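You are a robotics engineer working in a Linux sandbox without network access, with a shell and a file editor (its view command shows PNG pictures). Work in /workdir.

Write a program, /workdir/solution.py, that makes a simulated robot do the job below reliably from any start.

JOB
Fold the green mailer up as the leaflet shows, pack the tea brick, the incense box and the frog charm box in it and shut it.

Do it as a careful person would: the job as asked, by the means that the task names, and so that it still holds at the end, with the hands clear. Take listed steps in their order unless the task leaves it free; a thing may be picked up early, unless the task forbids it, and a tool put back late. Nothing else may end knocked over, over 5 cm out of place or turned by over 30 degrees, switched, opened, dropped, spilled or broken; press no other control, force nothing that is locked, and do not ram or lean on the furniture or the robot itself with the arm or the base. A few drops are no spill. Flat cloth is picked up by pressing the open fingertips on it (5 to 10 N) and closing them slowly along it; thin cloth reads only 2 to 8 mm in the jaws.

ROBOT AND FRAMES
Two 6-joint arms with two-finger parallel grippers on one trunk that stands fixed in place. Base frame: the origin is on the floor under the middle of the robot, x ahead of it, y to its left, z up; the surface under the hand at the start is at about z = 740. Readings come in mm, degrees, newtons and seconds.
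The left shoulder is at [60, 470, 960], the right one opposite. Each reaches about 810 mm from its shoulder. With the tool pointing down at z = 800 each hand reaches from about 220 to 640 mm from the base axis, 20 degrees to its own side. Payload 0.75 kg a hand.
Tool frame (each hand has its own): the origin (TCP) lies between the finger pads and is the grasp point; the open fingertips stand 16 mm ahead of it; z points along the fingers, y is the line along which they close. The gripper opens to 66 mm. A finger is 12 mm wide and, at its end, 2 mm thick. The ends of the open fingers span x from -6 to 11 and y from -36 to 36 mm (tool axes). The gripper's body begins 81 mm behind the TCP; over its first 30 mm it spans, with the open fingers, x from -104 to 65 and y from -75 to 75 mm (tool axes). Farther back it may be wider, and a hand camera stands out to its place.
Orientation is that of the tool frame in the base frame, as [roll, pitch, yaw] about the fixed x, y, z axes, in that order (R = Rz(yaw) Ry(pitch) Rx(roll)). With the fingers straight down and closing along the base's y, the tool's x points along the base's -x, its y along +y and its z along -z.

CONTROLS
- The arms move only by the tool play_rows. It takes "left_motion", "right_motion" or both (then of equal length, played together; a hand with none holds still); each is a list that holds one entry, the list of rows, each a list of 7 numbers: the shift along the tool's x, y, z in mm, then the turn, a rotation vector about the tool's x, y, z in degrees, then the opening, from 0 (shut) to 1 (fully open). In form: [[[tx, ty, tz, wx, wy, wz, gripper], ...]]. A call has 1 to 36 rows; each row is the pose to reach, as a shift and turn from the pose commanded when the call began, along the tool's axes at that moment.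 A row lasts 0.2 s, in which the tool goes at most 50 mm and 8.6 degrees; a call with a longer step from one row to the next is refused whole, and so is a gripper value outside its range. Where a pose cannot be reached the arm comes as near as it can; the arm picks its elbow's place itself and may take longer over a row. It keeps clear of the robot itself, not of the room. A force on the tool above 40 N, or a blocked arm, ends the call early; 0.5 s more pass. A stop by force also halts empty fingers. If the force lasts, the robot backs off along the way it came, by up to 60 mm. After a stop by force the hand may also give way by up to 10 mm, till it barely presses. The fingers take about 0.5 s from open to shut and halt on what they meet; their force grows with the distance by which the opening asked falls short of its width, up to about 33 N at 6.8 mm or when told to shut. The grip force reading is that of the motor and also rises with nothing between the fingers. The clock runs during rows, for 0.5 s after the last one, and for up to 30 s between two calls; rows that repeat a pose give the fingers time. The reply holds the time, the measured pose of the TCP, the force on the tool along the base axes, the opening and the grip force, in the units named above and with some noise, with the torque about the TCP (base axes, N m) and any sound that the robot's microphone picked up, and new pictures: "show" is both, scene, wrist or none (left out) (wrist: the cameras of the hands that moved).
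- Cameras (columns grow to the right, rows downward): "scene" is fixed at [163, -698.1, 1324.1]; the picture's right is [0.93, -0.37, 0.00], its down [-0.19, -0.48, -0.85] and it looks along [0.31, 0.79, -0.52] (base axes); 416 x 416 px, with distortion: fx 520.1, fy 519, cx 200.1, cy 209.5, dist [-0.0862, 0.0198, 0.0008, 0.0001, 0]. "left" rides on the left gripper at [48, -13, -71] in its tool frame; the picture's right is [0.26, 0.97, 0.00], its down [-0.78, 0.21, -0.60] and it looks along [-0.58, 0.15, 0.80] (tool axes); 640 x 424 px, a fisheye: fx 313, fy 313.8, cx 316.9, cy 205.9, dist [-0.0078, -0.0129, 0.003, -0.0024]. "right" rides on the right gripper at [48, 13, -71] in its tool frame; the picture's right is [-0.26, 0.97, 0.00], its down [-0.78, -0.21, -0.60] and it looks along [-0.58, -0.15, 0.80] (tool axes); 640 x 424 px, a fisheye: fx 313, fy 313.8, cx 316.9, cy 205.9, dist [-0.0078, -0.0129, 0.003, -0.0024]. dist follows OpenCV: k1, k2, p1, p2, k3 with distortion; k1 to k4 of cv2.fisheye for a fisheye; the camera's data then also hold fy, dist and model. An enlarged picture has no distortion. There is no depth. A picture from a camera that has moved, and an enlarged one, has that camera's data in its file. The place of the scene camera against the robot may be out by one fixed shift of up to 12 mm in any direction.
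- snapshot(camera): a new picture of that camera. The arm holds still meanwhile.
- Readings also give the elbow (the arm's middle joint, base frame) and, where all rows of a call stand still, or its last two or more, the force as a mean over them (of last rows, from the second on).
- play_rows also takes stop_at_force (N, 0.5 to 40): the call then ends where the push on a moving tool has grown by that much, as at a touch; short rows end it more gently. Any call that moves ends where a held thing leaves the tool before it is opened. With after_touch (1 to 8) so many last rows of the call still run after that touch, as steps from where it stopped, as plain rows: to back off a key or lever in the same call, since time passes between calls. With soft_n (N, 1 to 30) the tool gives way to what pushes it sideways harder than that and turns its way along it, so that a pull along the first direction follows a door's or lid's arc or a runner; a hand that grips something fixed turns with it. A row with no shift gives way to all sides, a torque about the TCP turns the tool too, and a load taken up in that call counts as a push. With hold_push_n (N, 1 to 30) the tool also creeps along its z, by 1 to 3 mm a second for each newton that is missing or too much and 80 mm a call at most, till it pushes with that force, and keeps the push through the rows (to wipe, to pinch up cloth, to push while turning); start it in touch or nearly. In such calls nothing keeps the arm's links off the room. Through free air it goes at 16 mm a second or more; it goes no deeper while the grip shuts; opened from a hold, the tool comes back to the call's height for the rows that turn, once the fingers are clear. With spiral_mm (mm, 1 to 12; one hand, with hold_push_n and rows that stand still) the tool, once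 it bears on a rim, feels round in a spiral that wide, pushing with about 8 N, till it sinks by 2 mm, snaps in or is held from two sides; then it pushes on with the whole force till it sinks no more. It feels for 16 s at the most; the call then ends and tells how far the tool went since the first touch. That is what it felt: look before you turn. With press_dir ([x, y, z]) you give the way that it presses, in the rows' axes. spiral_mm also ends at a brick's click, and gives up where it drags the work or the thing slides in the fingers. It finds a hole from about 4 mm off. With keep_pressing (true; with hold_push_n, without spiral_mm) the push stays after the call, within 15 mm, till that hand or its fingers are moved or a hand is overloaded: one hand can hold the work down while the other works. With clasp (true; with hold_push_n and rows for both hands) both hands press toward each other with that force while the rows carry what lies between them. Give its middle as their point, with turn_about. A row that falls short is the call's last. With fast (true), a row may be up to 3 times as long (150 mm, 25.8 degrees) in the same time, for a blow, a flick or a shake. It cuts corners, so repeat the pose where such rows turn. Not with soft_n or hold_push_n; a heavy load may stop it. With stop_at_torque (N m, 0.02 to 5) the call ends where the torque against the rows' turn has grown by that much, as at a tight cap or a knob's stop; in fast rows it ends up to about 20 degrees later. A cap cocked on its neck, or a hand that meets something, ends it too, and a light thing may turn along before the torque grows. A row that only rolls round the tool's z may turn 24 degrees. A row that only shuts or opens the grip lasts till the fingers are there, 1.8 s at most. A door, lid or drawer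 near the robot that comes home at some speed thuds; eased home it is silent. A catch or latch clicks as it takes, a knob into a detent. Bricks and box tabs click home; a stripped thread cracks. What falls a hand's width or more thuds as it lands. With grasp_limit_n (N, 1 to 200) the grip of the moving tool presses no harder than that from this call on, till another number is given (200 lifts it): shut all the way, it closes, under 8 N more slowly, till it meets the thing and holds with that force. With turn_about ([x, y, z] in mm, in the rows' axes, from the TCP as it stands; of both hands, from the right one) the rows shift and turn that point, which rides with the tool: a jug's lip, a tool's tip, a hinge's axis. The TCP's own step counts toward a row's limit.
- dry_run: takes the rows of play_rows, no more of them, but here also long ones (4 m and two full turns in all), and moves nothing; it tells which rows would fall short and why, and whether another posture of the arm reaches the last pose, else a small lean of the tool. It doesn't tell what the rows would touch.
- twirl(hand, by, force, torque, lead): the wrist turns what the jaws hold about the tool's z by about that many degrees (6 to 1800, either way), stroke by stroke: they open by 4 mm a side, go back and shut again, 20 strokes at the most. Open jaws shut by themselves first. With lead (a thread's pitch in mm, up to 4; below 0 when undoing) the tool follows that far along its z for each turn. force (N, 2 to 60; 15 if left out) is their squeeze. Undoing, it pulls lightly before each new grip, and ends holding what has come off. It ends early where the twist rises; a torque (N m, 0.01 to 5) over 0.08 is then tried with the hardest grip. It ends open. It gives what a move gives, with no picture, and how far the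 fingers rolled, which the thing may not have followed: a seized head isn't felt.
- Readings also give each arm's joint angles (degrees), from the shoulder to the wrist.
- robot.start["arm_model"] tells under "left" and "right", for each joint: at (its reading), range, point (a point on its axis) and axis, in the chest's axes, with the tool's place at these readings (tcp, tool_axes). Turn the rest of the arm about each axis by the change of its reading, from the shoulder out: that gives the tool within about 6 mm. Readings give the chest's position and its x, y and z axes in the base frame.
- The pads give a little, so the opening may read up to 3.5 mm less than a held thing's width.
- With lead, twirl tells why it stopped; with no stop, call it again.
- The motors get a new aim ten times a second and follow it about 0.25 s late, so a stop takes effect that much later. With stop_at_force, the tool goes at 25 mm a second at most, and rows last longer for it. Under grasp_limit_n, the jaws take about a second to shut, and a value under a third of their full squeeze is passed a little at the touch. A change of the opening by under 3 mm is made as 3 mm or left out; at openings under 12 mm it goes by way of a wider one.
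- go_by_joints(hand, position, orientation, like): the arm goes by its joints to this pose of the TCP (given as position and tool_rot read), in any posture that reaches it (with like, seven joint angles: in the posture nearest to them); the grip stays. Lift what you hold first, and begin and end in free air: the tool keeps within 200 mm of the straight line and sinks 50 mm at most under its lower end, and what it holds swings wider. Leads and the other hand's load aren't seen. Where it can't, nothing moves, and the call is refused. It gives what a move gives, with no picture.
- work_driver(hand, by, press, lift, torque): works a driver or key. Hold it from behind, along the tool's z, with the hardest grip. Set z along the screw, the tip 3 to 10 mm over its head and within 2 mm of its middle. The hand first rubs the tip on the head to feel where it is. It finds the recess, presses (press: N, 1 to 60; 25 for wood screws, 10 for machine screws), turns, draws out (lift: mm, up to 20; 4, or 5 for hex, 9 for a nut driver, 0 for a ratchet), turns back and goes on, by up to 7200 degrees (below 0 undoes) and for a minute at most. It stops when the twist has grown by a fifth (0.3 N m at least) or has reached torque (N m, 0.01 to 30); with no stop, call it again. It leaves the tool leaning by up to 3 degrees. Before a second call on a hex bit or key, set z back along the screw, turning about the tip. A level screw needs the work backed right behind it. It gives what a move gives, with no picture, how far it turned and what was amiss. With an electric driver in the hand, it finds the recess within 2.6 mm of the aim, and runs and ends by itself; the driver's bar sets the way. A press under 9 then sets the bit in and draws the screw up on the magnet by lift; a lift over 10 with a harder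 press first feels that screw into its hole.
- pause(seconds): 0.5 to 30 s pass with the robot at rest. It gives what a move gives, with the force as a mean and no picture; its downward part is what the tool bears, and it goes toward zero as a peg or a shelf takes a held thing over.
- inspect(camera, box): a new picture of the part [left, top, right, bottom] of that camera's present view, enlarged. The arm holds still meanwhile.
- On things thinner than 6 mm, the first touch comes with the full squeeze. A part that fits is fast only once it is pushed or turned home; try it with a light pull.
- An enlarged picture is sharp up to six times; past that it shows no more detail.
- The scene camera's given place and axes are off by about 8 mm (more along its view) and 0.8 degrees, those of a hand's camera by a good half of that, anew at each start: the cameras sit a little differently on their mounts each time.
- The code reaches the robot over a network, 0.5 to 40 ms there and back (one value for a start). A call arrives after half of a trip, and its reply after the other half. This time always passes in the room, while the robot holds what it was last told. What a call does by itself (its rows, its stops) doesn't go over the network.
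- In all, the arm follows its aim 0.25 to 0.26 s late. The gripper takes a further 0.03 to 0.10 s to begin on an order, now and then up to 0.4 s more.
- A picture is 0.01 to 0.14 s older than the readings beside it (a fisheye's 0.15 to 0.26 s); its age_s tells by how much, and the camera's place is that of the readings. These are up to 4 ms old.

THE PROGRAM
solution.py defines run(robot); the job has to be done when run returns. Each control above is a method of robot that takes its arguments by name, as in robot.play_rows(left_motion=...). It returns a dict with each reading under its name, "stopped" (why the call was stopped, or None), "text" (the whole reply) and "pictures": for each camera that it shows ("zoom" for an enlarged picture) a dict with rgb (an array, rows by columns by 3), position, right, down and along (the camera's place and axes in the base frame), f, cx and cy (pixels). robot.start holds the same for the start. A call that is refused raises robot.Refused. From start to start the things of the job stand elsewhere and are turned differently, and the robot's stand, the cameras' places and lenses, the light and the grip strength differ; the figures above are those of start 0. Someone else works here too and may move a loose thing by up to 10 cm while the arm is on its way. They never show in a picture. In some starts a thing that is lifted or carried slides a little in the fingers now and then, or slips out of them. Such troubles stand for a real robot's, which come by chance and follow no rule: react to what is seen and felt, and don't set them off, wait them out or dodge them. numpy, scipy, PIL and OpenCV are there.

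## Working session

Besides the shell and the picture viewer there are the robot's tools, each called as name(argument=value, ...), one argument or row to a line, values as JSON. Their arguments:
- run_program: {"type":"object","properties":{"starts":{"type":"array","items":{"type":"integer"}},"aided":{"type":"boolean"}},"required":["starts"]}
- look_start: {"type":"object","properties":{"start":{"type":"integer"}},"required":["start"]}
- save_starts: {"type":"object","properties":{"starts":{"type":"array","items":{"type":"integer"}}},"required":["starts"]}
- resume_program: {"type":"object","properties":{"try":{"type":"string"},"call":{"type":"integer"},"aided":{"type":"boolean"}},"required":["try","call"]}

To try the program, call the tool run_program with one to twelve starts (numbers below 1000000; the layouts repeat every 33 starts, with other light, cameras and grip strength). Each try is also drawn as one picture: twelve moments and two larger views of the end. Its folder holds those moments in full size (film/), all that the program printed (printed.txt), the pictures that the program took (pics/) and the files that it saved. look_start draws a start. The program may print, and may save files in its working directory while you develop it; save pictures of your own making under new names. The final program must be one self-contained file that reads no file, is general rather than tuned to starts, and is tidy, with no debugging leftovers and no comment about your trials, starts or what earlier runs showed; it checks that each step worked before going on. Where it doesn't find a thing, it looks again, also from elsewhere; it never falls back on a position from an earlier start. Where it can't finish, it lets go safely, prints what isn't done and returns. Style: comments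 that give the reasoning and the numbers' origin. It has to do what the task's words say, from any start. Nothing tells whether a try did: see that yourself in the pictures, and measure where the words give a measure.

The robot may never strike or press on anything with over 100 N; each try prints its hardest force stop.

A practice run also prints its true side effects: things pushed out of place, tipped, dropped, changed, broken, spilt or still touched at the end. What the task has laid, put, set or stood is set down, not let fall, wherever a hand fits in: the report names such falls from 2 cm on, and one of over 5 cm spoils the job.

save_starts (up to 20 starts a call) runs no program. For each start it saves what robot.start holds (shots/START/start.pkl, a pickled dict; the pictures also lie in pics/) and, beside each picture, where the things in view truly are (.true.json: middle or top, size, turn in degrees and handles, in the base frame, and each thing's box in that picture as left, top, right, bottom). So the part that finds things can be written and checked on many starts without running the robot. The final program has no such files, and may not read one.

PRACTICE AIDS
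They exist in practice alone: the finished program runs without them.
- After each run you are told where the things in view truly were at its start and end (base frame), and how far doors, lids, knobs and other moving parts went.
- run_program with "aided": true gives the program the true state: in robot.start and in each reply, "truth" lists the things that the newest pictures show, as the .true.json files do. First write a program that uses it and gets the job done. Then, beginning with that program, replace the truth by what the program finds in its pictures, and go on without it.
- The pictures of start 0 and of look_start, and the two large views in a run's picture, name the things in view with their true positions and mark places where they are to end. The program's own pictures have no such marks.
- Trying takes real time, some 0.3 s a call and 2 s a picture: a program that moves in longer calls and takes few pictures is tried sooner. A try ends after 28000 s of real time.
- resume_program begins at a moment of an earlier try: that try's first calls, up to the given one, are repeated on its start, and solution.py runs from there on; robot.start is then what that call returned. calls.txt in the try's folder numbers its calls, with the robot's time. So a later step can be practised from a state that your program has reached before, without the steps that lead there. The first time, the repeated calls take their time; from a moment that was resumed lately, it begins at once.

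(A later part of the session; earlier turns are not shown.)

```bash
cd /workdir/src; cat g_fold.py
```

```text
    # -- Helpers for all steps. Panels are named as for the left side: 1 is the own side, -1 the other.

    def key(self, name):
        return name if isinstance(name, str) else (name[0], name[1] * self.side)

    def fold(self, name):
        return self.mailer.folds[self.key(name)]

    def expect(self, changes):
        self.mailer = self.mailer.changed({self.key(name): value for name, value in changes.items()})

    def placed(self, name, changes=()):
        return folded({**{panel: self.fold(panel) for panel in PANELS}, **dict(changes)})[name]

    def spot(self, name, point, changes=()):
        """Where a point of the flat blank's panel is, with the given creases changed."""
        axes, shift = self.placed(name, changes)
        return axes @ point + shift

    def riding(self, name, pose, changes=()):
        """A pose given against the flat blank's panel, carried along with it."""
        axes, shift = self.placed(name, changes)
        return Pose(axes @ pose.at + shift, axes @ pose.axes, pose.grip, axes @ pose.push)

    def standing(self):
        """Points on whatever stands up from the table."""
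        cloud = np.vstack([self.mailer.cloud(), *self.things.values()])
        return cloud[cloud[:, 2] > TABLE + 8]

    def lift_off(self, arm, step=60 * UP):
        """Takes the force off, then the hand away."""
        self.go(arm, self.aim(arm).moved(push=NONE))
        self.go(arm, self.aim(arm).moved(step / 5), self.aim(arm).moved(step), speed=10)

    def pin(self, points, stroke, shapes=(), force=24, stay=False):
        """The other hand pins the blank to the table, at the first of the points where it is clear of the own
        hand's stroke and of the shapes that the card will take."""
        clouds = [self.mailer.changed({self.key(name): fold for name, fold in shape.items()}).cloud() for shape in shapes]
        avoid = np.vstack([self.sweep(self.own, stroke), self.standing(), *(c[c[:, 2] > TABLE + 8] for c in clouds)])
        held = self.aim(self.other)
        if held.push.any() and any(norm(held.at[:2] - point) < 12 for point in points):
            if hand_distance(*self.to_base(held), 0, avoid) > 15:
                return
        for arm in self.arms.values():
            if arm.push.any():
                self.lift_off(arm)
        if not stay:
            self.stand_back(self.own)
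        for point in points:
            for pose in self.free_poses(self.other, vec(*point, CARD), avoid):
                down = [pose.moved(height * UP) for height in (50, 12, 0)]
                if self.is_free(self.other, down):
                    self.report('pin', point, pose.axes[:, 2])
                    self.approach(self.other, down)
                    self.go(self.other, down[1], speed=10)
                    self.go(self.other, down[2], speed=2)
                    self.press(self.other, force)
                    return
        raise Trouble('no place to hold the blank')

    def press(self, arm, force):
        """Leans on what lies under the hand."""
        arm.goal = arm.q.copy()
        self.play({arm: [(arm.goal, arm.grip, -k * force * UP) for k in (.5, 1)]})
        if abs(arm.force[2] - force) > 4:
            self.play({arm: [(arm.goal, arm.grip, arm.push + np.clip(arm.force[2] - force, -8, 8) * UP)]})
        self.report('press', (self.frame.T @ arm.force).round())

    def is_free(self, arm, stroke, need=6):
        """Whether the arm can make the stroke at ease, and without touching anything that stands."""
        ease, rows = self.rehearse(arm, stroke)
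        cloud = self.obstacles(arm)
        cloud = cloud[cloud[:, 2] > TABLE + 8]
        return ease > 15 and all(hand_distance(*arm.pose(q), grip, cloud) > need for q, grip, _ in rows)

    def stand_back(self, arm):
        self.swing(arm, vec(25, -5, 105, 0, 65, 0), arm.grip)

    def slide(self, x, y, yaw):
        """Both hands press on the blank and slide it to a new place."""
        self.face(1)
        step, spin = self.frame.T @ (vec(x, y, TABLE) - self.mailer.origin), wrap(yaw - self.mailer.yaw)
        shares = np.r_[0, steps(0, 1, 1 / max(norm(step) / 8, abs(spin) / 2.5, 1))]
        strokes = []
        for arm in (self.own, self.other):
            options = []
            flat = self.fold('back') < 5
            places = [(0, 115), (40, 115), (85, 115), (170, 115)] if flat else [(-10, 145), (-10, 110), (-10, 70)]
            for (along, out), look, lean, ahead in itertools.product(places, (-90, -45, 0, 45), (10, 24), (0, -12)):
                axes = rz(-self.mailer.yaw) @ upright(look * arm.sign, ahead, lean * arm.sign)
                stroke = [Pose(rz(spin * k) @ vec(along, out * arm.sign, CARD + 1) + step * k,
                               axes if flat else rz(spin * k + self.mailer.yaw) @ axes) for k in shares]
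                ease, rows = self.rehearse(arm, [stroke[0].moved(70 * UP), *stroke[::3], stroke[-1].moved(60 * UP)])
                if rows and (flat or self.is_free(arm, [stroke[0].moved(70 * UP), stroke[0]], 8)):
                    deck = min(deck_distance(hand_points(*arm.pose(q), 0)) for q, _, _ in rows)
                    options.append((min(ease, deck - 5, 28) - along / 100 + out / 100 + ahead / 10, stroke))
            if not options or max(score for score, _ in options) < 10:
                raise Trouble('the blank lies out of reach')
            strokes.append(max(options, key=lambda option: option[0])[1])
            self.approach(arm, [strokes[-1][0].moved(70 * UP), *strokes[-1]])
        self.go_both(*([s[0].moved(9 * UP)] for s in strokes), speed=10)
        self.go_both(*([s[0].moved(-2 * UP), s[0].moved(push=-13 * UP)] for s in strokes), speed=2)
        # The table's friction would hold the soft arms back: it is fed forward.
        self.go_both(*([b.moved(push=arm.push + 5 * (b.at - a.at) / max(norm(b.at - a.at), 1)) for a, b in zip(s, s[1:])]
                       for s, arm in zip(strokes, self.arms.values())))
        self.go_both(*([s[-1].moved(push=-6 * UP), s[-1], s[-1], s[-1].moved(60 * UP)] for s in strokes), speed=8)
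        self.mailer = self.mailer.changed({'x': x, 'y': y, 'yaw': yaw})

    # -- Folding panels that lie flat

    def choose(self, arm, strokes, without=None):
        """Of the named strokes, the one that leaves the arm most room: at its joints, from deck and table, and
        from what stands of the mailer, save the panels in `without`."""
        cloud = np.zeros((0, 3)) if without is None else self.mailer.cloud([self.key(name) for name in without])
        cloud = cloud[cloud[:, 2] > TABLE + 8]

        def room(stroke):
            ease, rows = self.rehearse(arm, stroke)
            for q, grip, _ in (rows or [])[::2]:
                points = hand_points(*arm.pose(q), grip)
                ease = min(ease, deck_distance(points) + 5, points[-len(BODY_POINTS):, 2].min() - TABLE + 10,
                           hand_distance(*arm.pose(q), grip, cloud) + 12)
            return ease
        scores = {stance: min(room(stroke), 32) - abs(stance[1]) / 5 for stance, stroke in strokes.items()}
        self.report('choose', max(scores, key=scores.get), max(scores.values()))
        return max(scores, key=scores.get)

    def rim(self, flap, angle, height=0.):
        """The flap's edge, on its outer face, with the creases bent by `angle` in all."""
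        changes = {name: self.fold(name) + give * min(angle / 10, 1) for name, give in flap.gives.items()}
        changes.update(dict.fromkeys(flap.creases, angle / len(flap.creases)))
        return self.spot(flap.panel, vec(*flap.edge, height), changes)

    def scoop(self, flap, top, hold, preload):
        """Lifts a flap that lies flat. One finger is set on the table beside its cut edge, and the jaws press it
        against that edge with a limited force, so that friction carries the edge up."""
        arm, way = self.own, flap.way

        def rise(angle):
            return self.rim(flap, angle, CARD / 2) - self.rim(flap, 0, CARD / 2)

        beside = vec(*flap.edge, 0) + 7 * way
        path = [60 * UP, NONE, rise(top / 2), rise(top), rise(top) + 40 * UP]
        strokes = {stance: [finger_at(beside + step, flap.tool(stance, 10), -way) for step in path]
                   for stance in itertools.product((90, -90), (0, 12, -12, 24, -24))}
        stroke = strokes[self.choose(arm, strokes)]
        self.pin(hold, stroke, force=26)
        self.locate()
        self.approach(arm, stroke)
        self.go(arm, stroke[1].moved(12 * UP), speed=10)
        self.go(arm, stroke[1].moved(-UP), speed=2)
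        self.press(arm, 8)
        # The leaning jaw climbs as it closes, and would slip off the top of the edge: it is kept pressed down.
        holder, start = self.aim(self.other), self.aim(arm).moved(grip=0)
        self.go(arm, *[start.moved(push=-10 * UP - 3 * way * k) for k in (0, 0, 0, .5, 1, 1, 1)], grasp_limit_n=3)
        start = start.moved(-(66 - arm.gap) / 2 * sin(10) * UP)
        # The table holds the blank with only a quarter of the holder's force, so the holder pushes back.
        self.go(self.other, holder.moved(push=holder.push + .6 * preload * way))
        self.go(arm, *[start.moved(push=-10 * UP - preload * way * k) for k in (.5, .75, 1, 1)], grasp_limit_n=.6 * preload)
        self.peek('loaded')
        lever = norm(rise(60))
        angles = np.cumsum(np.minimum(np.arange(60) / 2, 4)) * 57.3 / lever  # a gentle start, then 4 mm a row
        self.go(arm, *(start.moved(rise(a), push=min(a / 4, 2.5) * flap.along(a + 90) - preload * flap.along(a))
                       for a in [*angles[angles < top], top]))
        self.peek('up')
        self.go_both([self.aim(arm).moved(push=NONE, grip=1)] * 3, [holder])
        self.go(arm, stroke[-1], speed=10, grasp_limit_n=200)
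        self.bent(flap, top)

    def bent(self, flap, top):
        self.expect(dict.fromkeys(flap.creases, set_after(top / len(flap.creases))))
        self.report_view('rest')

    def behind(self, flap, look, angle, lean, depth, grip):
        """A finger behind the flap, its tip `depth` past the edge. Till the flap leans away from the finger, its
        edge bears on the finger's face: the pad, or with the jaws shut the flank, which tapers by 25 degrees."""
        face = 90 - lean + (0 if grip else 25)
        tip = self.rim(flap, angle) - depth * flap.along(max(face, angle))
        tip[2] = max(tip[2], 6)
        return finger_at(tip, flap.tool(look, lean), -flap.way, grip)

    def cam(self, flap, stance, angles, leans, depth, grip):
        """Poses that take a raised flap through the angles by its edge. `leans` pairs angles with the hand's lean."""
        poses = [self.behind(flap, stance, a, np.interp(a, *leans), depth, grip) for a in angles]
        start = poses[0].moved(10 * flap.way)
        return [start.moved(50 * UP), start, *poses]

    def arc(self, flap, stance, keys, grip=0):
        """Poses of a fingertip on a flap's outer face, through keys of distance from the crease, angle and lean."""
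        crease = PANELS[flap.creases[0]][2]
        hinge = vec(*flap.edge, CARD / 2) * (1 - np.abs(flap.way)) + crease * flap.way
        keys = np.array(keys, float)
        keys = [keys[0]] + [a + k * (b - a) for a, b in zip(keys, keys[1:]) for k in steps(0, 1, 5 / max(abs(b - a)[1], 5))]
        return [finger_at(hinge + radius * flap.along(angle) + 2.5 * flap.along(angle - 90), flap.tool(stance, lean),
                          -flap.way, grip) for radius, angle, lean in keys]

    def push_over(self, flap, top, hold, looks, stroke_for):
        """Bends a flap over to `top` with the stroke, in the stance that suits it best."""
        strokes = {stance: stroke_for(stance) for stance in itertools.product(looks, (0, 12, -12, 24, -24))}
        stance = self.choose(self.own, {stance: sum(parts, []) for stance, parts in strokes.items()})
        parts = strokes[stance]
        if hold:
            shapes = [dict.fromkeys(flap.creases, a / len(flap.creases)) for a in steps(0, top + 6, 15)]
            self.pin(hold, sum(parts, []), shapes)
        self.locate()
        self.approach(self.own, sum(parts, []))
        for part in parts:
            self.go(self.own, *part, speed=12)
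            self.peek('part')
        self.bent(flap, top)

    def lift_by(self, flap, crease, top, holds, last_lean):
        """Pinches a raised flap and pulls the panels that it hangs on up by it, about `crease`."""
        arm, first = self.own, sum(map(self.fold, flap.creases)) - 10
        bent = {name: 80 / len(flap.creases) for name in flap.creases}
        parent, _, distance, _ = PANELS[flap.creases[0]]
        joint = vec(*flap.edge, CARD / 2) * (1 - np.abs(flap.way)) + distance * flap.way
        grasp = self.spot(flap.panel, vec(*flap.edge, CARD / 2) - 24 * flap.way, bent) - self.spot(parent, joint)
        shapes = [{crease: a, **{name: max(80 - a, 0) / len(flap.creases) for name in flap.creases}}
                  for a in [0, *steps(0, top, 5)]]

        def strokes(stance):
            grab = self.cam(flap, stance, [first, *steps(first, 80, 4)], [(30, 80), (22, 10)], 24, .7)
            pull = []
            for shape in shapes:
                lean = np.interp(shape[crease], (0, top / 2, top), (10, 5, last_lean))
                spin = turn(np.cross(UP, flap.way) * (lean - 10))
                pull.append(Pose(self.spot(parent, joint, shape) + spin @ grasp, flap.tool(stance, lean)))
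            return grab, pull
        options = {stance: strokes(stance) for stance in itertools.product((90, -90), (0, 12, -12, 24, -24))}
        grab, pull = options[self.choose(arm, {stance: a + b for stance, (a, b) in options.items()})]
        self.pin(holds[0], grab)
        self.approach(arm, grab + pull)
        self.go(arm, *grab[1:], speed=10)
        self.peek('cam')
        self.go(arm, *[finger_at(pull[0].at + 1.5 * flap.way, pull[0].axes, -flap.way, g) for g in (.6, .5, .4, .3, .2, .1, 0, 0)])
        self.expect(bent)
        self.peek('pinched')
        self.pin(holds[1], pull, shapes[::3], stay=True)
        self.go(arm, *pull, speed=12)
        self.peek('pulled')
        self.report_view('pulled')
        rest = pull[int(len(pull) * .6)]
        self.go(arm, *pull[:int(len(pull) * .6):-1], rest, rest.moved(grip=.8), rest.moved(grip=.8))
        self.go(arm, rest.moved(60 * UP, grip=.8))
        self.expect({**dict.fromkeys(flap.creases, 15), crease: set_after(top)})
        self.report_view('rest')

    def fold_ear(self, wall, top):
        """Sweeps an ear in with the shut hand, which lies well over to pass under the lid's wing."""
        arm, ear, way = self.own, (wall + ' ear', 1), PANELS[wall][1][0]
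        self.locate()

        def stroke_for(look):
            poses = []
            for angle in [-35, *steps(-35, top, 6)]:
                shape = {ear: angle, wall: np.interp(angle, (-10, 50), (self.fold(wall), 88))}
                heading = np.interp(angle, (0, 70, top), (-25, 0, 12)) * way
                poses.append(Pose(self.spot(ear, vec(way * (WALL + 27), EAR + 33, -2), shape),
                                  rz(heading) @ upright(look, 0, np.interp(angle, (60, top), (55, 45)))))
            leave = poses[:-int((top - 50) / 6):-1]
            return [poses[0].moved(-60 * poses[0].axes[:, 2]), *poses], leave + [leave[-1].moved(vec(0, 40, 40))]
        options = {(look, 0): stroke_for(look) for look in range(0, 360, 30)}
        look = self.choose(arm, {look: a + b for look, (a, b) in options.items()}, ['front', 'back', ear])
        push, leave = options[look]
        self.pin([(0, -40), (0, -110), (0, -140)], push + leave)
        self.approach(arm, push + leave)
        self.go(arm, *push[:len(push) // 2], speed=10)
        self.peek('half')
        self.go(arm, *push[len(push) // 2:], speed=10)
        self.peek('in')
        self.report_view('in')
        self.go(arm, *leave)
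        self.expect({ear: set_after(top)})
        self.report_view('rest')

    def raise_side(self):
        """Pushes the side's three panels up by their end, till the outer wall has swept the ears in."""
        keys = [('side', 1), ('top', 1), ('inner', 1)]
        flap, now = Flap(keys, ('inner', 1), (22, INNER_END)), vec(*map(self.fold, keys))
        path = [now + k * (vec(90, 25, 25) - now) * [k, 1, 1] for k in [0, *steps(0, 1, .04)]]

        def stroke(stance):
            poses = []
            for folds in path:
                lean = np.interp(sum(folds), (40, 140), (24, 15))
                tip = self.spot(flap.panel, vec(*flap.edge, 0), dict(zip(keys, folds)))
                tip = tip - 26 * flap.along(max(90 - lean, sum(folds)))
                poses.append(finger_at(np.maximum(tip, (-99, 0, 7)), flap.tool(stance, lean), -Y, np.interp(sum(folds), (90, 120), (1, .5))))
            start = poses[0].moved(12 * Y)
            away = poses[len(poses) * 6 // 10].moved(15 * Y)
            return [[start.moved(50 * UP), start, *poses[:14]], poses[14:], poses[:len(poses) * 6 // 10:-1] + [away, away.moved(60 * UP)]]
        strokes = {stance: stroke(stance) for stance in itertools.product((90, -90), (0, 12, -12, 24, -24))}
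        parts = strokes[self.choose(self.own, {stance: sum(parts, []) for stance, parts in strokes.items()}, ['front', 'back', ('front ear', 1), ('back ear', 1), *keys])]
        self.pin([(12, 10), (10, -20), (10, -50)], sum(parts, []), [dict(zip(keys, path[-1]))])
        self.approach(self.own, sum(parts, []))
        for part in parts:
            self.go(self.own, *part, speed=12)
            self.peek('part')
        self.expect(dict(zip(keys, (43, 12, 12))))

    def roll(self):
        """Pushes the side wall up and its inner wall over and down, with one finger on each."""
        arm, inner = self.own, ('inner', 1)
        side, curl = self.fold(('side', 1)), self.fold(('top', 1)) + self.fold(inner)

        def tip(side, curl, reach):
            return self.spot(inner, vec(0, INNER + reach, -1.5), {('side', 1): side, ('top', 1): .4 * curl, inner: .6 * curl})

        def tool(lean):
            return turn(-12 * Y) @ upright(180, 0, lean)
        rise = [finger_at(tip(side + k * (90 - side), curl + max(k, 0) * (50 - curl), 40) + 14 * (1 - k) * Y,
                          tool(10 + 10 * max(k, 0)), Y)
                for k in [-.25, *steps(-.25, 1, .1)]]
        rise = [rise[0].moved(vec(0, 15, 50)), *rise]
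        over = []
        for curl in steps(50, 176, 5):
            point = tip(90, curl, np.interp(curl, (50, 100, 140, 180), (40, 36, 40, 44)))
            lean = np.interp(curl, (80, 125), (20, 0))
            outside = SIDE + np.interp(curl, (85, 115), (25, 2.5))
            over.append(finger_at(point, tool(lean), Y, min((outside - point[1]) / cos(lean) / 66, 1)))
        self.pin([(0, -60), (0, -110), (0, -140)], rise + over)
        self.approach(arm, rise + over)
        for k, part in enumerate((rise[1:], over[:8], over[8:16], over[16:], [over[-1].moved(grip=0)] * 3,
                     [over[-1].moved(grip=0, push=-15 * UP)] * 3)):
            self.go(arm, *part, speed=10)
            self.peek(k)
            self.report_view(f'roll{k}')
        self.mark('squeezed')
        self.go(arm, *[over[-1].moved(grip=.6)] * 3)
        self.report_view('open')

    def raise_back(self, top):
        flap = Flap(['back'], 'back', (LID, -35))
        first = self.fold('back') - 5
        over = [(56, first, 62), (56, 75, 56), (56, 100, 35), (56, 135, 10), (56, top, 0)]

        def stroke(stance):
            poses = self.arc(flap, stance, over)
            away = [poses[0].moved(vec(90, 0, 30)), poses[0].moved(vec(40, 0, 0))]
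            return [away + poses, poses[::-1] + away[::-1]]
        self.push_over(flap, top, [(0, -145), (0, -152)], (0, 20, -20, 45, -45, 90, -90), stroke)

    def raise_front(self, top):
        flap = Flap(['front'], 'front', (-117.8, -55))
        first = self.fold('front') - 10

        def stroke(stance):
            leans = [(60, 110, 135, 165), (12, 18, 28, 35)]
            lift = self.cam(flap, stance, [first, *steps(first, first + 12, 2), *steps(first + 12, 100, 4)], leans, 14, 1)
            over = [(54, 104, 18), (54, 135, 28), (54, top, 35)]
            back = self.arc(flap, stance, over[::-1] + [(54, 65, 18)], .45)
            return [lift, self.arc(flap, stance, over, .45), back + [back[-1].moved(60 * UP)]]
        self.push_over(flap, top, [(0, -145), (10, -152)], (90, -90), stroke)

    def mark(self, tag):
        pass

    def peek(self, tag):
        pass

    def report(self, *words):
        pass

    def report_view(self, tag):
        pass

    def locate(self):
        pass
```

```bash
cd /workdir/src; cat z_dev.py dry.py t1.py t2.py t4.py
```

```text
import pickle, time, traceback
from PIL import Image
np.set_printoptions(precision=1, suppress=True, linewidth=200)
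TRUE={'front wall':'front','back wall':'back','lid':'lid','tuck flap':'tuck'}
for _w,_s in(('left',1),('right',-1)):
    for _a,_b in(('front ear','front ear'),('back ear','back ear'),('lid wing','wing'),('outer wall','side'),('wall top','top'),('inner wall','inner')): TRUE[f'{_w} {_a}']=(_b,_s)
def short(k): return k if isinstance(k,str) else ''.join(w[0] for w in k[0].split()).upper()+'-+'[k[1]>0]
class Dev(Job):
    def __init__(s,robot):
        super().__init__(robot); s.log=[]; s.T={}; s.n=0; s.k=0; s.off=np.zeros(3)
        s.scene={k:v for k,v in robot.start.get('pictures',{}).get('scene',{}).items() if k!='rgb'}
        if 'STATE' in globals():
            st=min(map(pickle.loads,STATE),key=lambda st:sum(norm(a.q-st['arms'][k]['q']) for k,a in s.arms.items()))
            for k,a in s.arms.items(): a.__dict__.update(st['arms'][k])
            s.__dict__.update(st['rest']); s.mailer=Mailer(*st['mailer']); s.face(s.side)
        s.note(robot.start,'start')
    def mark(s,name):
        m=s.mailer
        st={'arms':{k:a.__dict__ for k,a in s.arms.items()},'mailer':(m.x,m.y,m.yaw,m.folds),'rest':{k:v for k,v in s.__dict__.items() if k not in('robot','arms','own','other','mailer','log')}}
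        pickle.dump(st,open(f'state_{name}.pkl','wb')); open('marks.txt','a').write(f'{name} {s.n}\n')
    def note(s,r,control):
        for t in r.get('truth') or []: s.T[t['name'].replace('green mailer ','')]=dict(t,n=s.n)
        m=s.mailer
        s.log.append(dict(r,control=control,n=s.n,side=s.side,mailer=m and (m.x,m.y,m.yaw,dict(m.folds)),arm={k:dict(q=a.q,goal=a.goal,gap=a.gap,errors=a.errors,grip=a.grip,sent=a.sent,push=a.push) for k,a in s.arms.items()}))
    def call(s,control,**kw):
        r=super().call(control,**kw); s.n+=1; s.note(r,control)
        odd=[l for l in r['text'].split('\n') if not l.startswith(('left_','right_','chest','time')) and 'joints allow' not in l and l.strip()]
        if odd and control=='play_rows': print('!',s.n,str(odd)[:250])
        return r
    def true_place(s):
        t=s.T['green mailer']; A=[(0,0)]; B=[t['centre'][:2]]
        for n,xy in(('front wall',(-50.5,0)),('back wall',(50.5,0)),('left outer wall',(0,88.3)),('right outer wall',(0,-88.3))):
            if n in s.T and s.T[n]['n']==t['n']: A.append(xy); B.append(s.T[n]['pivot'][:2])
        A=np.array(A,float);B=np.array(B,float)
        return least_squares(lambda x:np.r_[(A@rz(x[2])[:2,:2].T+x[:2]-B).ravel(),wrap(x[2]-t['yaw']-90)],[*B[0],wrap(t['yaw']+90)]).x
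    def true_folds(s,age=99999): return {k:s.T[n]['now'] for n,k in TRUE.items() if n in s.T and s.T[n]['n']>=s.n-age}
    def tie(s):
        p=s.true_place(); m=s.mailer; d=m.yaw-p[2]; s.off=np.r_[vec(m.x,m.y)-rz(d)[:2,:2]@p[:2],d]
    def cheat(s):
        s.show(); p=s.true_place(); xy=rz(s.off[2])[:2,:2]@p[:2]+s.off[:2]; s.mailer=Mailer(*xy,p[2]+s.off[2],s.true_folds())
    def show(s,tag='',at=(40,0,40),mm=230,cams=()):
        P=s.mailer.origin+s.frame@vec(*at); sc=s.scene; uv=project(sc,P)[0]; r=mm*sc['f']/norm(P-sc['position'])
        out=s.call('inspect',camera='scene',box=[int(x) for x in(max(0,uv[0]-r),max(0,uv[1]-r),min(416,uv[0]+r),min(416,uv[1]+r))])
        if not tag: return
        s.k+=1; Image.fromarray(out['pictures']['zoom']['rgb']).save(f'v{s.k:02d}_{tag}.png')
        for a in cams: Image.fromarray(s.photo(a)[2]['rgb']).save(f'v{s.k:02d}_{tag}_{a.name}.png')
        if not s.T: print(tag); return
        t=s.T['green mailer']; miss=lambda a:','.join('%.0f'%x for x in s.where(a).at-s.aim(a).at)
        print(tag,f'own {miss(s.own)} oth {miss(s.other)} m',*['%.0f'%x for x in(*s.true_place(),t['tilt'])],'|',' '.join(f'{short(k)}={v:.0f}' for k,v in s.true_folds(3).items() if abs(v)>1.5))
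    def peek(s,tag=''):
        s.show(); t=s.T['green mailer']; F=s.frame.T; a=s.own; o=s.other; p=s.true_place()
        f=lambda v,k=0:' '.join(f'%.{k}f'%x for x in v)
        print(tag,'at',f(s.where(a).at,1),'miss',f(s.where(a).at-s.aim(a).at,1),'F',f(F@a.force),'gap',a.gap,s.log[-2].get(a.name+'_finger_force'),'| o',f(s.where(o).at-s.aim(o).at,1),'F',f(F@o.force),'| m',f((*p,t['tilt']),1),' '.join(f'{short(k)}={v:.1f}' for k,v in s.true_folds(1).items() if abs(v)>.5))
    def report(s,*w): print('  ',*[round(x,1) if isinstance(x,float) else x for x in w])
    def report_view(s,tag): s.show(tag)
    def locate(s): s.cheat()
    def save(s):
        pickle.dump(s.log,open('log.pkl','wb'))
def run(robot):
    b=Dev(robot)
    try: trial(b)
    except Exception as e:
        print('FAIL',b.n,repr(e)[:200],[f'{f.name}:{f.lineno}' for f in traceback.extract_tb(e.__traceback__)][1:7])
        if b.mailer: b.show('ERR')
    finally: b.save()
def zoom(s,arm,P,mm,tag):
    pic=s.photo(arm)[2]; cam=arm.camera(pic,arm.q); B=s.mailer.origin+s.frame@vec(*P); uv=project(cam,B)[0]; r=mm*cam['f']/norm(B-cam['position'])
    out=s.call('inspect',camera=arm.name,box=[int(x) for x in(max(0,uv[0]-r),max(0,uv[1]-r),min(640,uv[0]+r),min(424,uv[1]+r))])
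    s.k+=1; Image.fromarray(out['pictures']['zoom']['rgb']).save(f'v{s.k:02d}_{tag}.png')
Dev.zoom=zoom
# dry.py trial.py : runs a trial without the robot, printing margins per move
import pickle,glob,sys,time,os
open('/workdir/tmp/all.py','w').write(''.join(open(f).read() for f in sorted(glob.glob('/workdir/src/[a-y]_*.py'))+['/workdir/src/z_dev.py']+sys.argv[1:2]))
exec(compile(open('/workdir/tmp/all.py').read(),'/workdir/tmp/all.py','exec'))
class Fake: start=pickle.load(open('/workdir/shots/14/start.pkl','rb'))
class Dry(Dev):
    def __init__(s):
        super().__init__(Fake); s.mailer=Mailer(*eval(os.environ.get("M","350,0,-45"))); s.acc={}
        for a in s.arms.values(): a.goal=a.q=a.sent=s.PARK.copy()
    def call(s,c,**k):
        for a in s.arms.values(): a.q=a.goal.copy()
        return {'stopped':None,'text':''}
    def play(s,tr,**o):
        for a,rows in tr.items():
            o=s.arms[-a.sign]; O=hand_points(*o.pose(o.goal),o.grip); C=s.standing()
            for q,g,_ in rows:
                p,R=a.pose(q); P=hand_points(p,R,g)
                v=[a.ease(q),deck_distance(P),hand_distance(p,R,g,O) if len(tr)==1 else 60,P[-len(BODY_POINTS):,2].min()-TABLE]
                s.acc[a.name]=np.minimum(s.acc.get(a.name,[999]*4),v)
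        super().play(tr)
    def show(s,tag='',**k):
        if tag: print(f'{tag:10s}',*[f"{h} ease/deck/hand/table {v.round().astype(int)}" for h,v in s.acc.items()]); s.acc={}
    def cheat(s): pass
    def peek(s,t): pass
    def mark(s,n): pass
    def tie(s): pass
    def survey(s): pass
    def report(s,*w): w[0] in("pin","look") and print("  ",*w)
t=time.time(); trial(Dry()); print('cpu %.0f'%(time.time()-t))
def trial(b):
    t=time.process_time(); b.survey(); b.tie(); print('cpu',time.process_time()-t,'off',b.off,b.true_place())
    for a in b.arms.values(): print(a.errors)
    b.mark('cal')
FRONT=Flap(['front'],'front',(-117.8,45)); TUCKF=Flap(['tuck'],'tuck',(TUCK_END,20))
def trial(b):
    b.face(1)
    b.scoop(FRONT,45,[(22,35)],10); b.face(-1)
    b.scoop(TUCKF,50,[(150,-10),(170,0)],10); b.mark('scooped')
    b.locate(); b.lift_back(120); b.mark('lifted'); b.locate()
    b.raise_back(163); b.mark('back')
    b.raise_front(163); b.mark('front')
def trial(b):
    for yaw in (0,-20,20):
      b.mailer=Mailer(385,0,yaw)
      for look,fw in ((180,0),(180,12),(180,25),(0,25),(0,35)):
        o=[]
        for lean,at in ((42,(0,170,100)),(42,(0,65,85)),(20,(0,60,70)),(0,(0,80,25))):
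            ps=b.own.postures(*b.to_base(Pose(at,turn(-fw*Y)@upright(look,0,lean))))
            o.append(' / '.join(' '.join('%d'%x for x in q[3:]) for q in ps))
        print(yaw,look,fw,' | '.join(o))
```

resume_program(
  try="050_start22",
  call=250,
  aided=true,
)

```text
start 22: the program ran to its end; ended at 662 s after 33 calls; force stops 1, the hardest at 48 N; side effects: post box is still touched; post box left inner is still touched; picture: runs/051_start22/film.png
truly, at the start (base frame, mm): green mailer middle [340.0, 6.0, 741.0], turned -85.0 degrees; tea brick middle [444.0, 275.0, 748.0], turned 142.0 degrees; green mailer inside top [344.0, 7.0, 743.0], turned -85.0 degrees; incense box middle [358.0, -316.0, 748.0], turned 128.0 degrees; frog charm box middle [476.0, -252.0, 748.0], turned 73.0 degrees; green mailer left back ear middle [413.0, 120.0, 741.0], turned to 0.0 degrees (shut 90.0, open 0.0); green mailer left outer wall middle [329.0, 128.0, 741.0], turned to -0.0 degrees (shut 90.0, open 0.0); green mailer left wall top middle [326.0, 164.0, 741.0], turned to -0.0 degrees (shut 90.0, open 0.0); green mailer left inner wall middle [323.0, 200.0, 741.0], turned to -0.0 degrees (shut 90.0, open 0.0); green mailer left lid wing middle [496.0, 122.0, 741.0], turned to 0.0 degrees (shut 90.0, open 0.0); green mailer back wall middle [424.0, 14.0, 741.0], turned to -0.0 degrees (shut 90.0, open 0.0); green mailer left front ear middle [248.0, 106.0, 741.0], turned to -0.0 degrees (shut 90.0, open 0.0); green mailer lid middle [506.0, 21.0, 741.0], turned to -0.0 degrees (shut 90.0, open 0.0); green mailer front wall middle [257.0, -1.0, 741.0], turned to 0.0 degrees (shut 90.0, open 0.0); green mailer right inner wall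 middle [358.0, -188.0, 741.0], turned to -0.0 degrees (shut 90.0, open 0.0); green mailer tuck flap middle [584.0, 28.0, 741.0], turned to -0.0 degrees (shut 90.0, open 0.0)
truly, at the end (base frame, mm): green mailer middle [385.0, 8.0, 741.0], turned -91.0 degrees; tea brick middle [444.0, 275.0, 748.0], turned 142.0 degrees; green mailer inside top [389.0, 8.0, 743.0], turned -91.0 degrees; incense box middle [358.0, -316.0, 748.0], turned 128.0 degrees; frog charm box middle [476.0, -252.0, 748.0], turned 73.0 degrees; green mailer right outer wall middle [384.0, -114.0, 742.0], turned to 0.0 degrees (shut 90.0, open 0.0); green mailer left inner wall middle [387.0, 202.0, 750.0], turned to 9.8 degrees (shut 90.0, open 0.0); green mailer right front ear middle [322.0, -98.0, 771.0], turned to -1.2 degrees (shut 90.0, open 0.0); green mailer right back ear middle [448.0, -100.0, 771.0], turned to -1.2 degrees (shut 90.0, open 0.0); green mailer front wall middle [323.0, 9.0, 772.0], turned to 68.9 degrees (shut 90.0, open 0.0); green mailer back wall middle [449.0, 8.0, 772.0], turned to 66.8 degrees (shut 90.0, open 0.0); green mailer right wall top middle [383.0, -151.0, 742.0], turned to 0.3 degrees (shut 90.0, open 0.0); green mailer left wall top middle [387.0, 167.0, 742.0], turned to 4.5 degrees (shut 90.0, open 0.0); green mailer right inner wall middle [383.0, -186.0, 742.0], turned to -0.0 degrees (shut 90.0, open 0.0); green mailer right lid wing middle [480.0, -94.0, 848.0], turned to 0.0 degrees (shut 90.0, open 0.0); green mailer left outer wall middle [386.0, 130.0, 741.0], turned to -0.0 degrees (shut 90.0, open 0.0)
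truly, parts that move: green mailer left back ear turns from 90 (shut) to 0 (open) degrees: 0 at the start, -13.9 to 126 on the way, 66.8 at the end; green mailer left outer wall turns from 90 (shut) to 0 (open) degrees: -0 at the start, -0 to 17.6 on the way, -0 at the end; green mailer left wall top turns from 90 (shut) to 0 (open) degrees: -0 at the start, -0 to 29.7 on the way, 4.5 at the end; green mailer left inner wall turns from 90 (shut) to 0 (open) degrees: -0 at the start, -0 to 34.5 on the way, 9.8 at the end; green mailer left lid wing turns from 90 (shut) to 0 (open) degrees: 0 at the start, 0 to 0.1 on the way, 0.1 at the end; green mailer back wall turns from 90 (shut) to 0 (open) degrees: -0 at the start, -0 to 143 on the way, 66.8 at the end; green mailer left front ear turns from 90 (shut) to 0 (open) degrees: -0 at the start, -7.4 to 129.7 on the way, 68.1 at the end; green mailer lid turns from 90 (shut) to 0 (open) degrees: -0 at the start, -0 to 8.8 on the way, 0.3 at the end
   choose (90, -12) 25.0
   pin (10, -20) [ 0.2  0.4 -0.9]
   press [ 3.  3. 24.]
part at 22.3 145.7 83.0 miss 0.3 0.5 2.1 F -2 2 -2 gap 66.0 0.1 | o 0.3 -0.6 -0.7 F 1 2 26 | m 384.8 8.8 -0.5 0.0 front=68.9 back=66.7 FE+=68.1 BE+=66.8 S+=1.3 T+=6.9 I+=9.7 FE-=-1.2 BE-=-1.2
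part at 22.6 40.1 104.6 miss 0.6 0.4 -1.2 F -4 4 -2 gap 33.2 0.1 | o 0.2 -0.6 -0.7 F 2 1 26 | m 384.6 8.8 -0.4 0.0 front=68.9 back=66.7 tuck=6.8 FE+=68.1 BE+=66.8 FE-=-1.2 BE-=-1.2
part at 23.7 146.0 155.6 miss 1.7 -0.1 2.4 F 2 -0 1 gap 66.0 0.0 | o 0.2 -0.6 -0.7 F 1 2 27 | m 384.8 8.8 -0.5 0.0 front=68.9 back=66.7 FE+=68.1 BE+=66.8 S+=1.3 FE-=-1.2 BE-=-1.2
   pin (0, -60) [ 0.2  0.1 -1. ]
   press [ 3.  4. 26.]
! 280 ['stops so far: 1, the hardest at 48 N', 'stopped in row 4 (left hand): the force on the tool passed its limit at 48 N (the readings are from after the stop); the commanded pose is now the measured one']
FAIL 282 Trouble('a move was cut short: stopped in row 4 (left hand): the force on the tool passed its limit at 48 N (the readings are from after the stop); the commanded pose is now the measured one') ['trial:1215', 'roll:1094', 'go:650', 'play:647']
ERR own -0,-0,-0 oth 0,0,0 m 385 8 -1 0 | front=69 back=67 T+=4 I+=10
```

View /workdir/runs/051_start22/film.png

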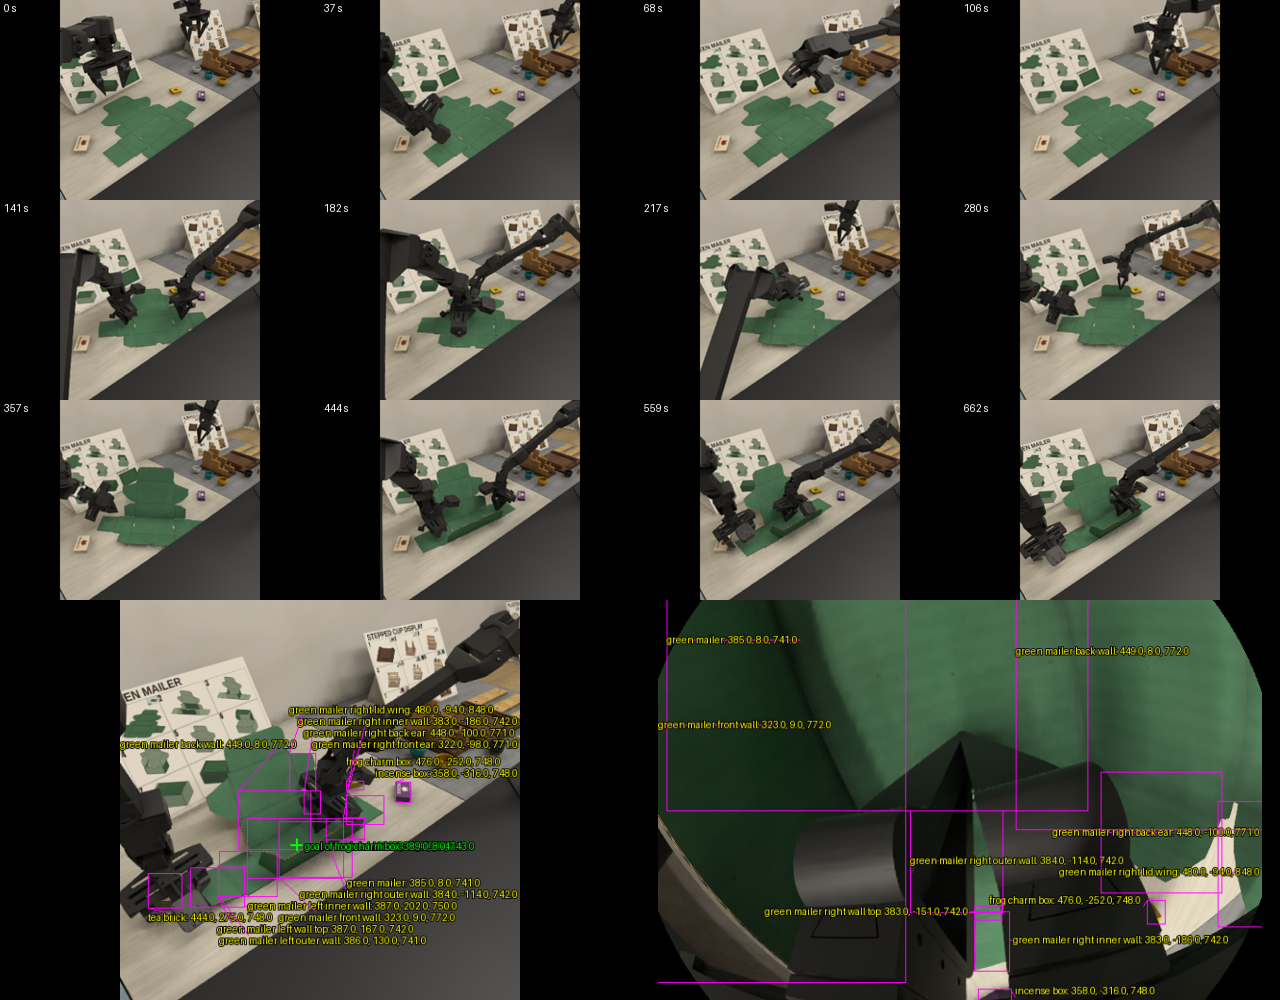

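```bash
cd /workdir; cat runs/050_start22/printed.txt | tail -40; cat runs/050_start22/marks.txt; ls runs/051_start22; cat tmp/dump.py; cat dev/v.sh
```

```text
   choose (300, 0) 24.0
   pin (0, -40) [ 0.1  0.2 -1. ]
   press [-4. -7. 20.]
half at 37.3 112.9 32.1 miss 4.5 1.4 2.2 F 3 1 -0 gap 0.0 25.0 | o -0.1 -0.3 -2.2 F -3 -7 24 | m 381.8 4.0 -0.0 0.0 front=75.5 back=80.0 FE+=-1.3 BE+=37.9 T+=0.7 FE-=-1.3 BE-=-1.2
in at 25.2 66.0 28.0 miss -1.5 3.3 -1.4 F -1 2 -1 gap 0.0 25.2 | o -0.1 -0.4 -2.2 F -3 -6 23 | m 381.8 4.0 -0.0 0.0 front=75.5 back=66.8 FE+=-1.3 BE+=126.0 T+=0.7 FE-=-1.3 BE-=-1.2
in own -2,3,-1 oth -0,-0,-2 m 382 4 -0 0 | front=76 back=67 BE+=126
rest own -1,-2,0 oth -0,-0,-2 m 382 4 -0 0 | front=76 back=67 BE+=67
   choose (300, 0) 17.0
   pin (0, -40) [-0. -0. -1.]
   press [ 5.  4. 20.]
half at -36.2 112.1 28.0 miss -3.7 0.6 -1.7 F -2 1 1 gap 0.0 25.0 | o 0.1 -0.4 -0.1 F 3 3 20 | m 382.6 5.6 -0.3 0.0 front=92.7 back=66.7 FE+=35.8 BE+=66.8 T+=0.7 FE-=-1.2 BE-=-1.2
in at -27.1 65.4 27.2 miss -0.4 2.7 -2.2 F -1 1 2 gap 0.0 25.4 | o 0.1 -0.4 -0.1 F 3 1 20 | m 382.6 5.6 -0.3 0.0 front=68.9 back=66.7 FE+=129.7 BE+=66.8 T+=0.7 FE-=-1.2 BE-=-1.2
in own -0,3,-2 oth 0,-0,-0 m 383 6 -0 0 | front=69 back=67 FE+=130 BE+=67
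rest own 0,-0,-2 oth 0,-0,-0 m 383 6 -0 0 | front=69 back=67 FE+=68 BE+=67
   choose (90, 0) 32.0
   pin (12, 10) [ 0.1  0.2 -1. ]
   press [ 5.  5. 31.]
   press [ 2. -1.  6.]
loaded at 21.2 207.0 3.7 miss -1.3 4.1 -0.5 F -3 14 8 gap 37.3 5.3 | o 0.2 -1.0 -1.7 F 2 -6 27 | m 382.8 6.4 -0.1 0.0 front=68.9 back=66.7 FE+=68.2 BE+=66.8 FE-=-1.2 BE-=-1.2
up at 16.5 160.2 61.2 miss -6.1 2.0 -8.9 F -3 5 -1 gap 2.3 13.1 | o 0.0 -1.1 -1.6 F 3 -3 27 | m 382.8 6.0 -0.4 0.0 front=68.9 back=66.7 FE+=68.2 BE+=66.8 S+=17.6 T+=29.7 I+=34.5 BE-=-1.2
rest own 0,-1,2 oth 0,-1,-2 m 383 6 -0 0 | front=69 back=67 FE+=68 BE+=67 T+=10 I+=14
   choose (-90, 0) 32.0
cam at 22.1 146.8 53.4 miss 0.1 1.9 0.4 F -0 2 0 gap 45.2 0.5 | o -0.0 -1.1 -1.6 F 1 2 26 | m 382.6 6.0 -0.2 0.0 front=68.9 back=66.7 FE+=68.2 BE+=66.8 S+=13.3 T+=27.4 I+=31.9 BE-=-1.2
pinched at 22.5 161.9 50.1 miss 0.5 -6.4 2.5 F 5 -10 -1 gap 2.0 32.2 | o -0.4 -0.7 -1.6 F 0 2 27 | m 382.4 6.2 -0.2 0.0 front=68.9 back=66.7 FE+=68.2 BE+=66.8 S+=17.6 T+=26.6 I+=32.6 BE-=-1.2
   pin (12, 10) [ 0.4  0.2 -0.9]
   press [ 4.  6. 27.]
pulled at 19.1 99.6 100.9 miss -2.9 8.0 -14.8 F -1 2 -14 gap 1.9 31.9 | o -2.0 1.4 -0.3 F -1 1 27 | m 381.4 14.0 1.0 0.0 front=67.0 back=64.9 FE+=87.3 BE+=87.2 S+=85.4 T+=3.4 I+=2.8 BE-=-1.2
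pulled own -3,8,-15 oth -2,1,-0 m 381 14 1 0 | front=67 back=65 FE+=87 BE+=87 S+=85 T+=3 I+=3
rest own 0,-0,1 oth -3,1,-1 m 380 14 1 0 | front=67 back=65 FE+=68 BE+=67 S+=42 T+=11 I+=14
FAIL 271 Trouble('the left hand cannot make its stroke') ['trial:1192', 'roll:1064', 'pin:807', 'sweep:719']
ERR own 0,-0,1 oth -3,1,-1 m 380 14 1 0 | front=67 back=65 FE+=68 BE+=67 S+=42 I+=14
ears 228
curl 250
side 270
calls.txt
film
film.png
log.pkl
marks.txt
pics
printed.txt
solution.py
state_side.pkl
v17_ERR.png
import sys
exec(open('/workdir/dev/env2.py').read())
L=load(sys.argv[1]); a0,a1=int(sys.argv[2]),int(sys.argv[3])
st=pickle.load(open('/workdir/shots/14/start.pkl','rb')); A={1:Arm(st,'left'),-1:Arm(st,'right')}
for d in L:
    if not a0<=d['n']<=a1: continue
    if d['control']!='play_rows':
        T=[t for t in d.get('truth') or [] if t['name']=='green mailer']
        print(d['n'],d['control'],*[(t['centre'],t['yaw']+90) for t in T]); continue
    m=Mailer(*d['mailer']); F=rz(m.yaw)@np.diag([1,d['side'],1]); o=[]
    for k in(d['side'],-d['side']):
        s=d['arm'][k]; f=lambda q:(lambda p,R:F.T@(p+R@TIP-m.origin))(*A[k].pose(q,s['errors']))
        o.append(f"{f(s['goal']).round().astype(int)} miss {f(s['q'])-f(s['goal'])} gap {s['gap']:.0f} F {(F.T@d[A[k].name+'_wrist_force']).round().astype(int)}")
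    print(d['n'],'%.0f'%d['time'],' | '.join(o))
#!/bin/bash
# v.sh cols width pattern : sheet of the newest run's saved views
d=$(ls -d /workdir/runs/* | tail -1); [ -n "$RUN" ] && d=$(ls -d /workdir/runs/$RUN*|tail -1); cols=$1; w=$2; shift 2
f=""; for p in "$@"; do f="$f $(ls $d/$p)"; done
python3 /workdir/dev/sheet.py $cols $w $f
```

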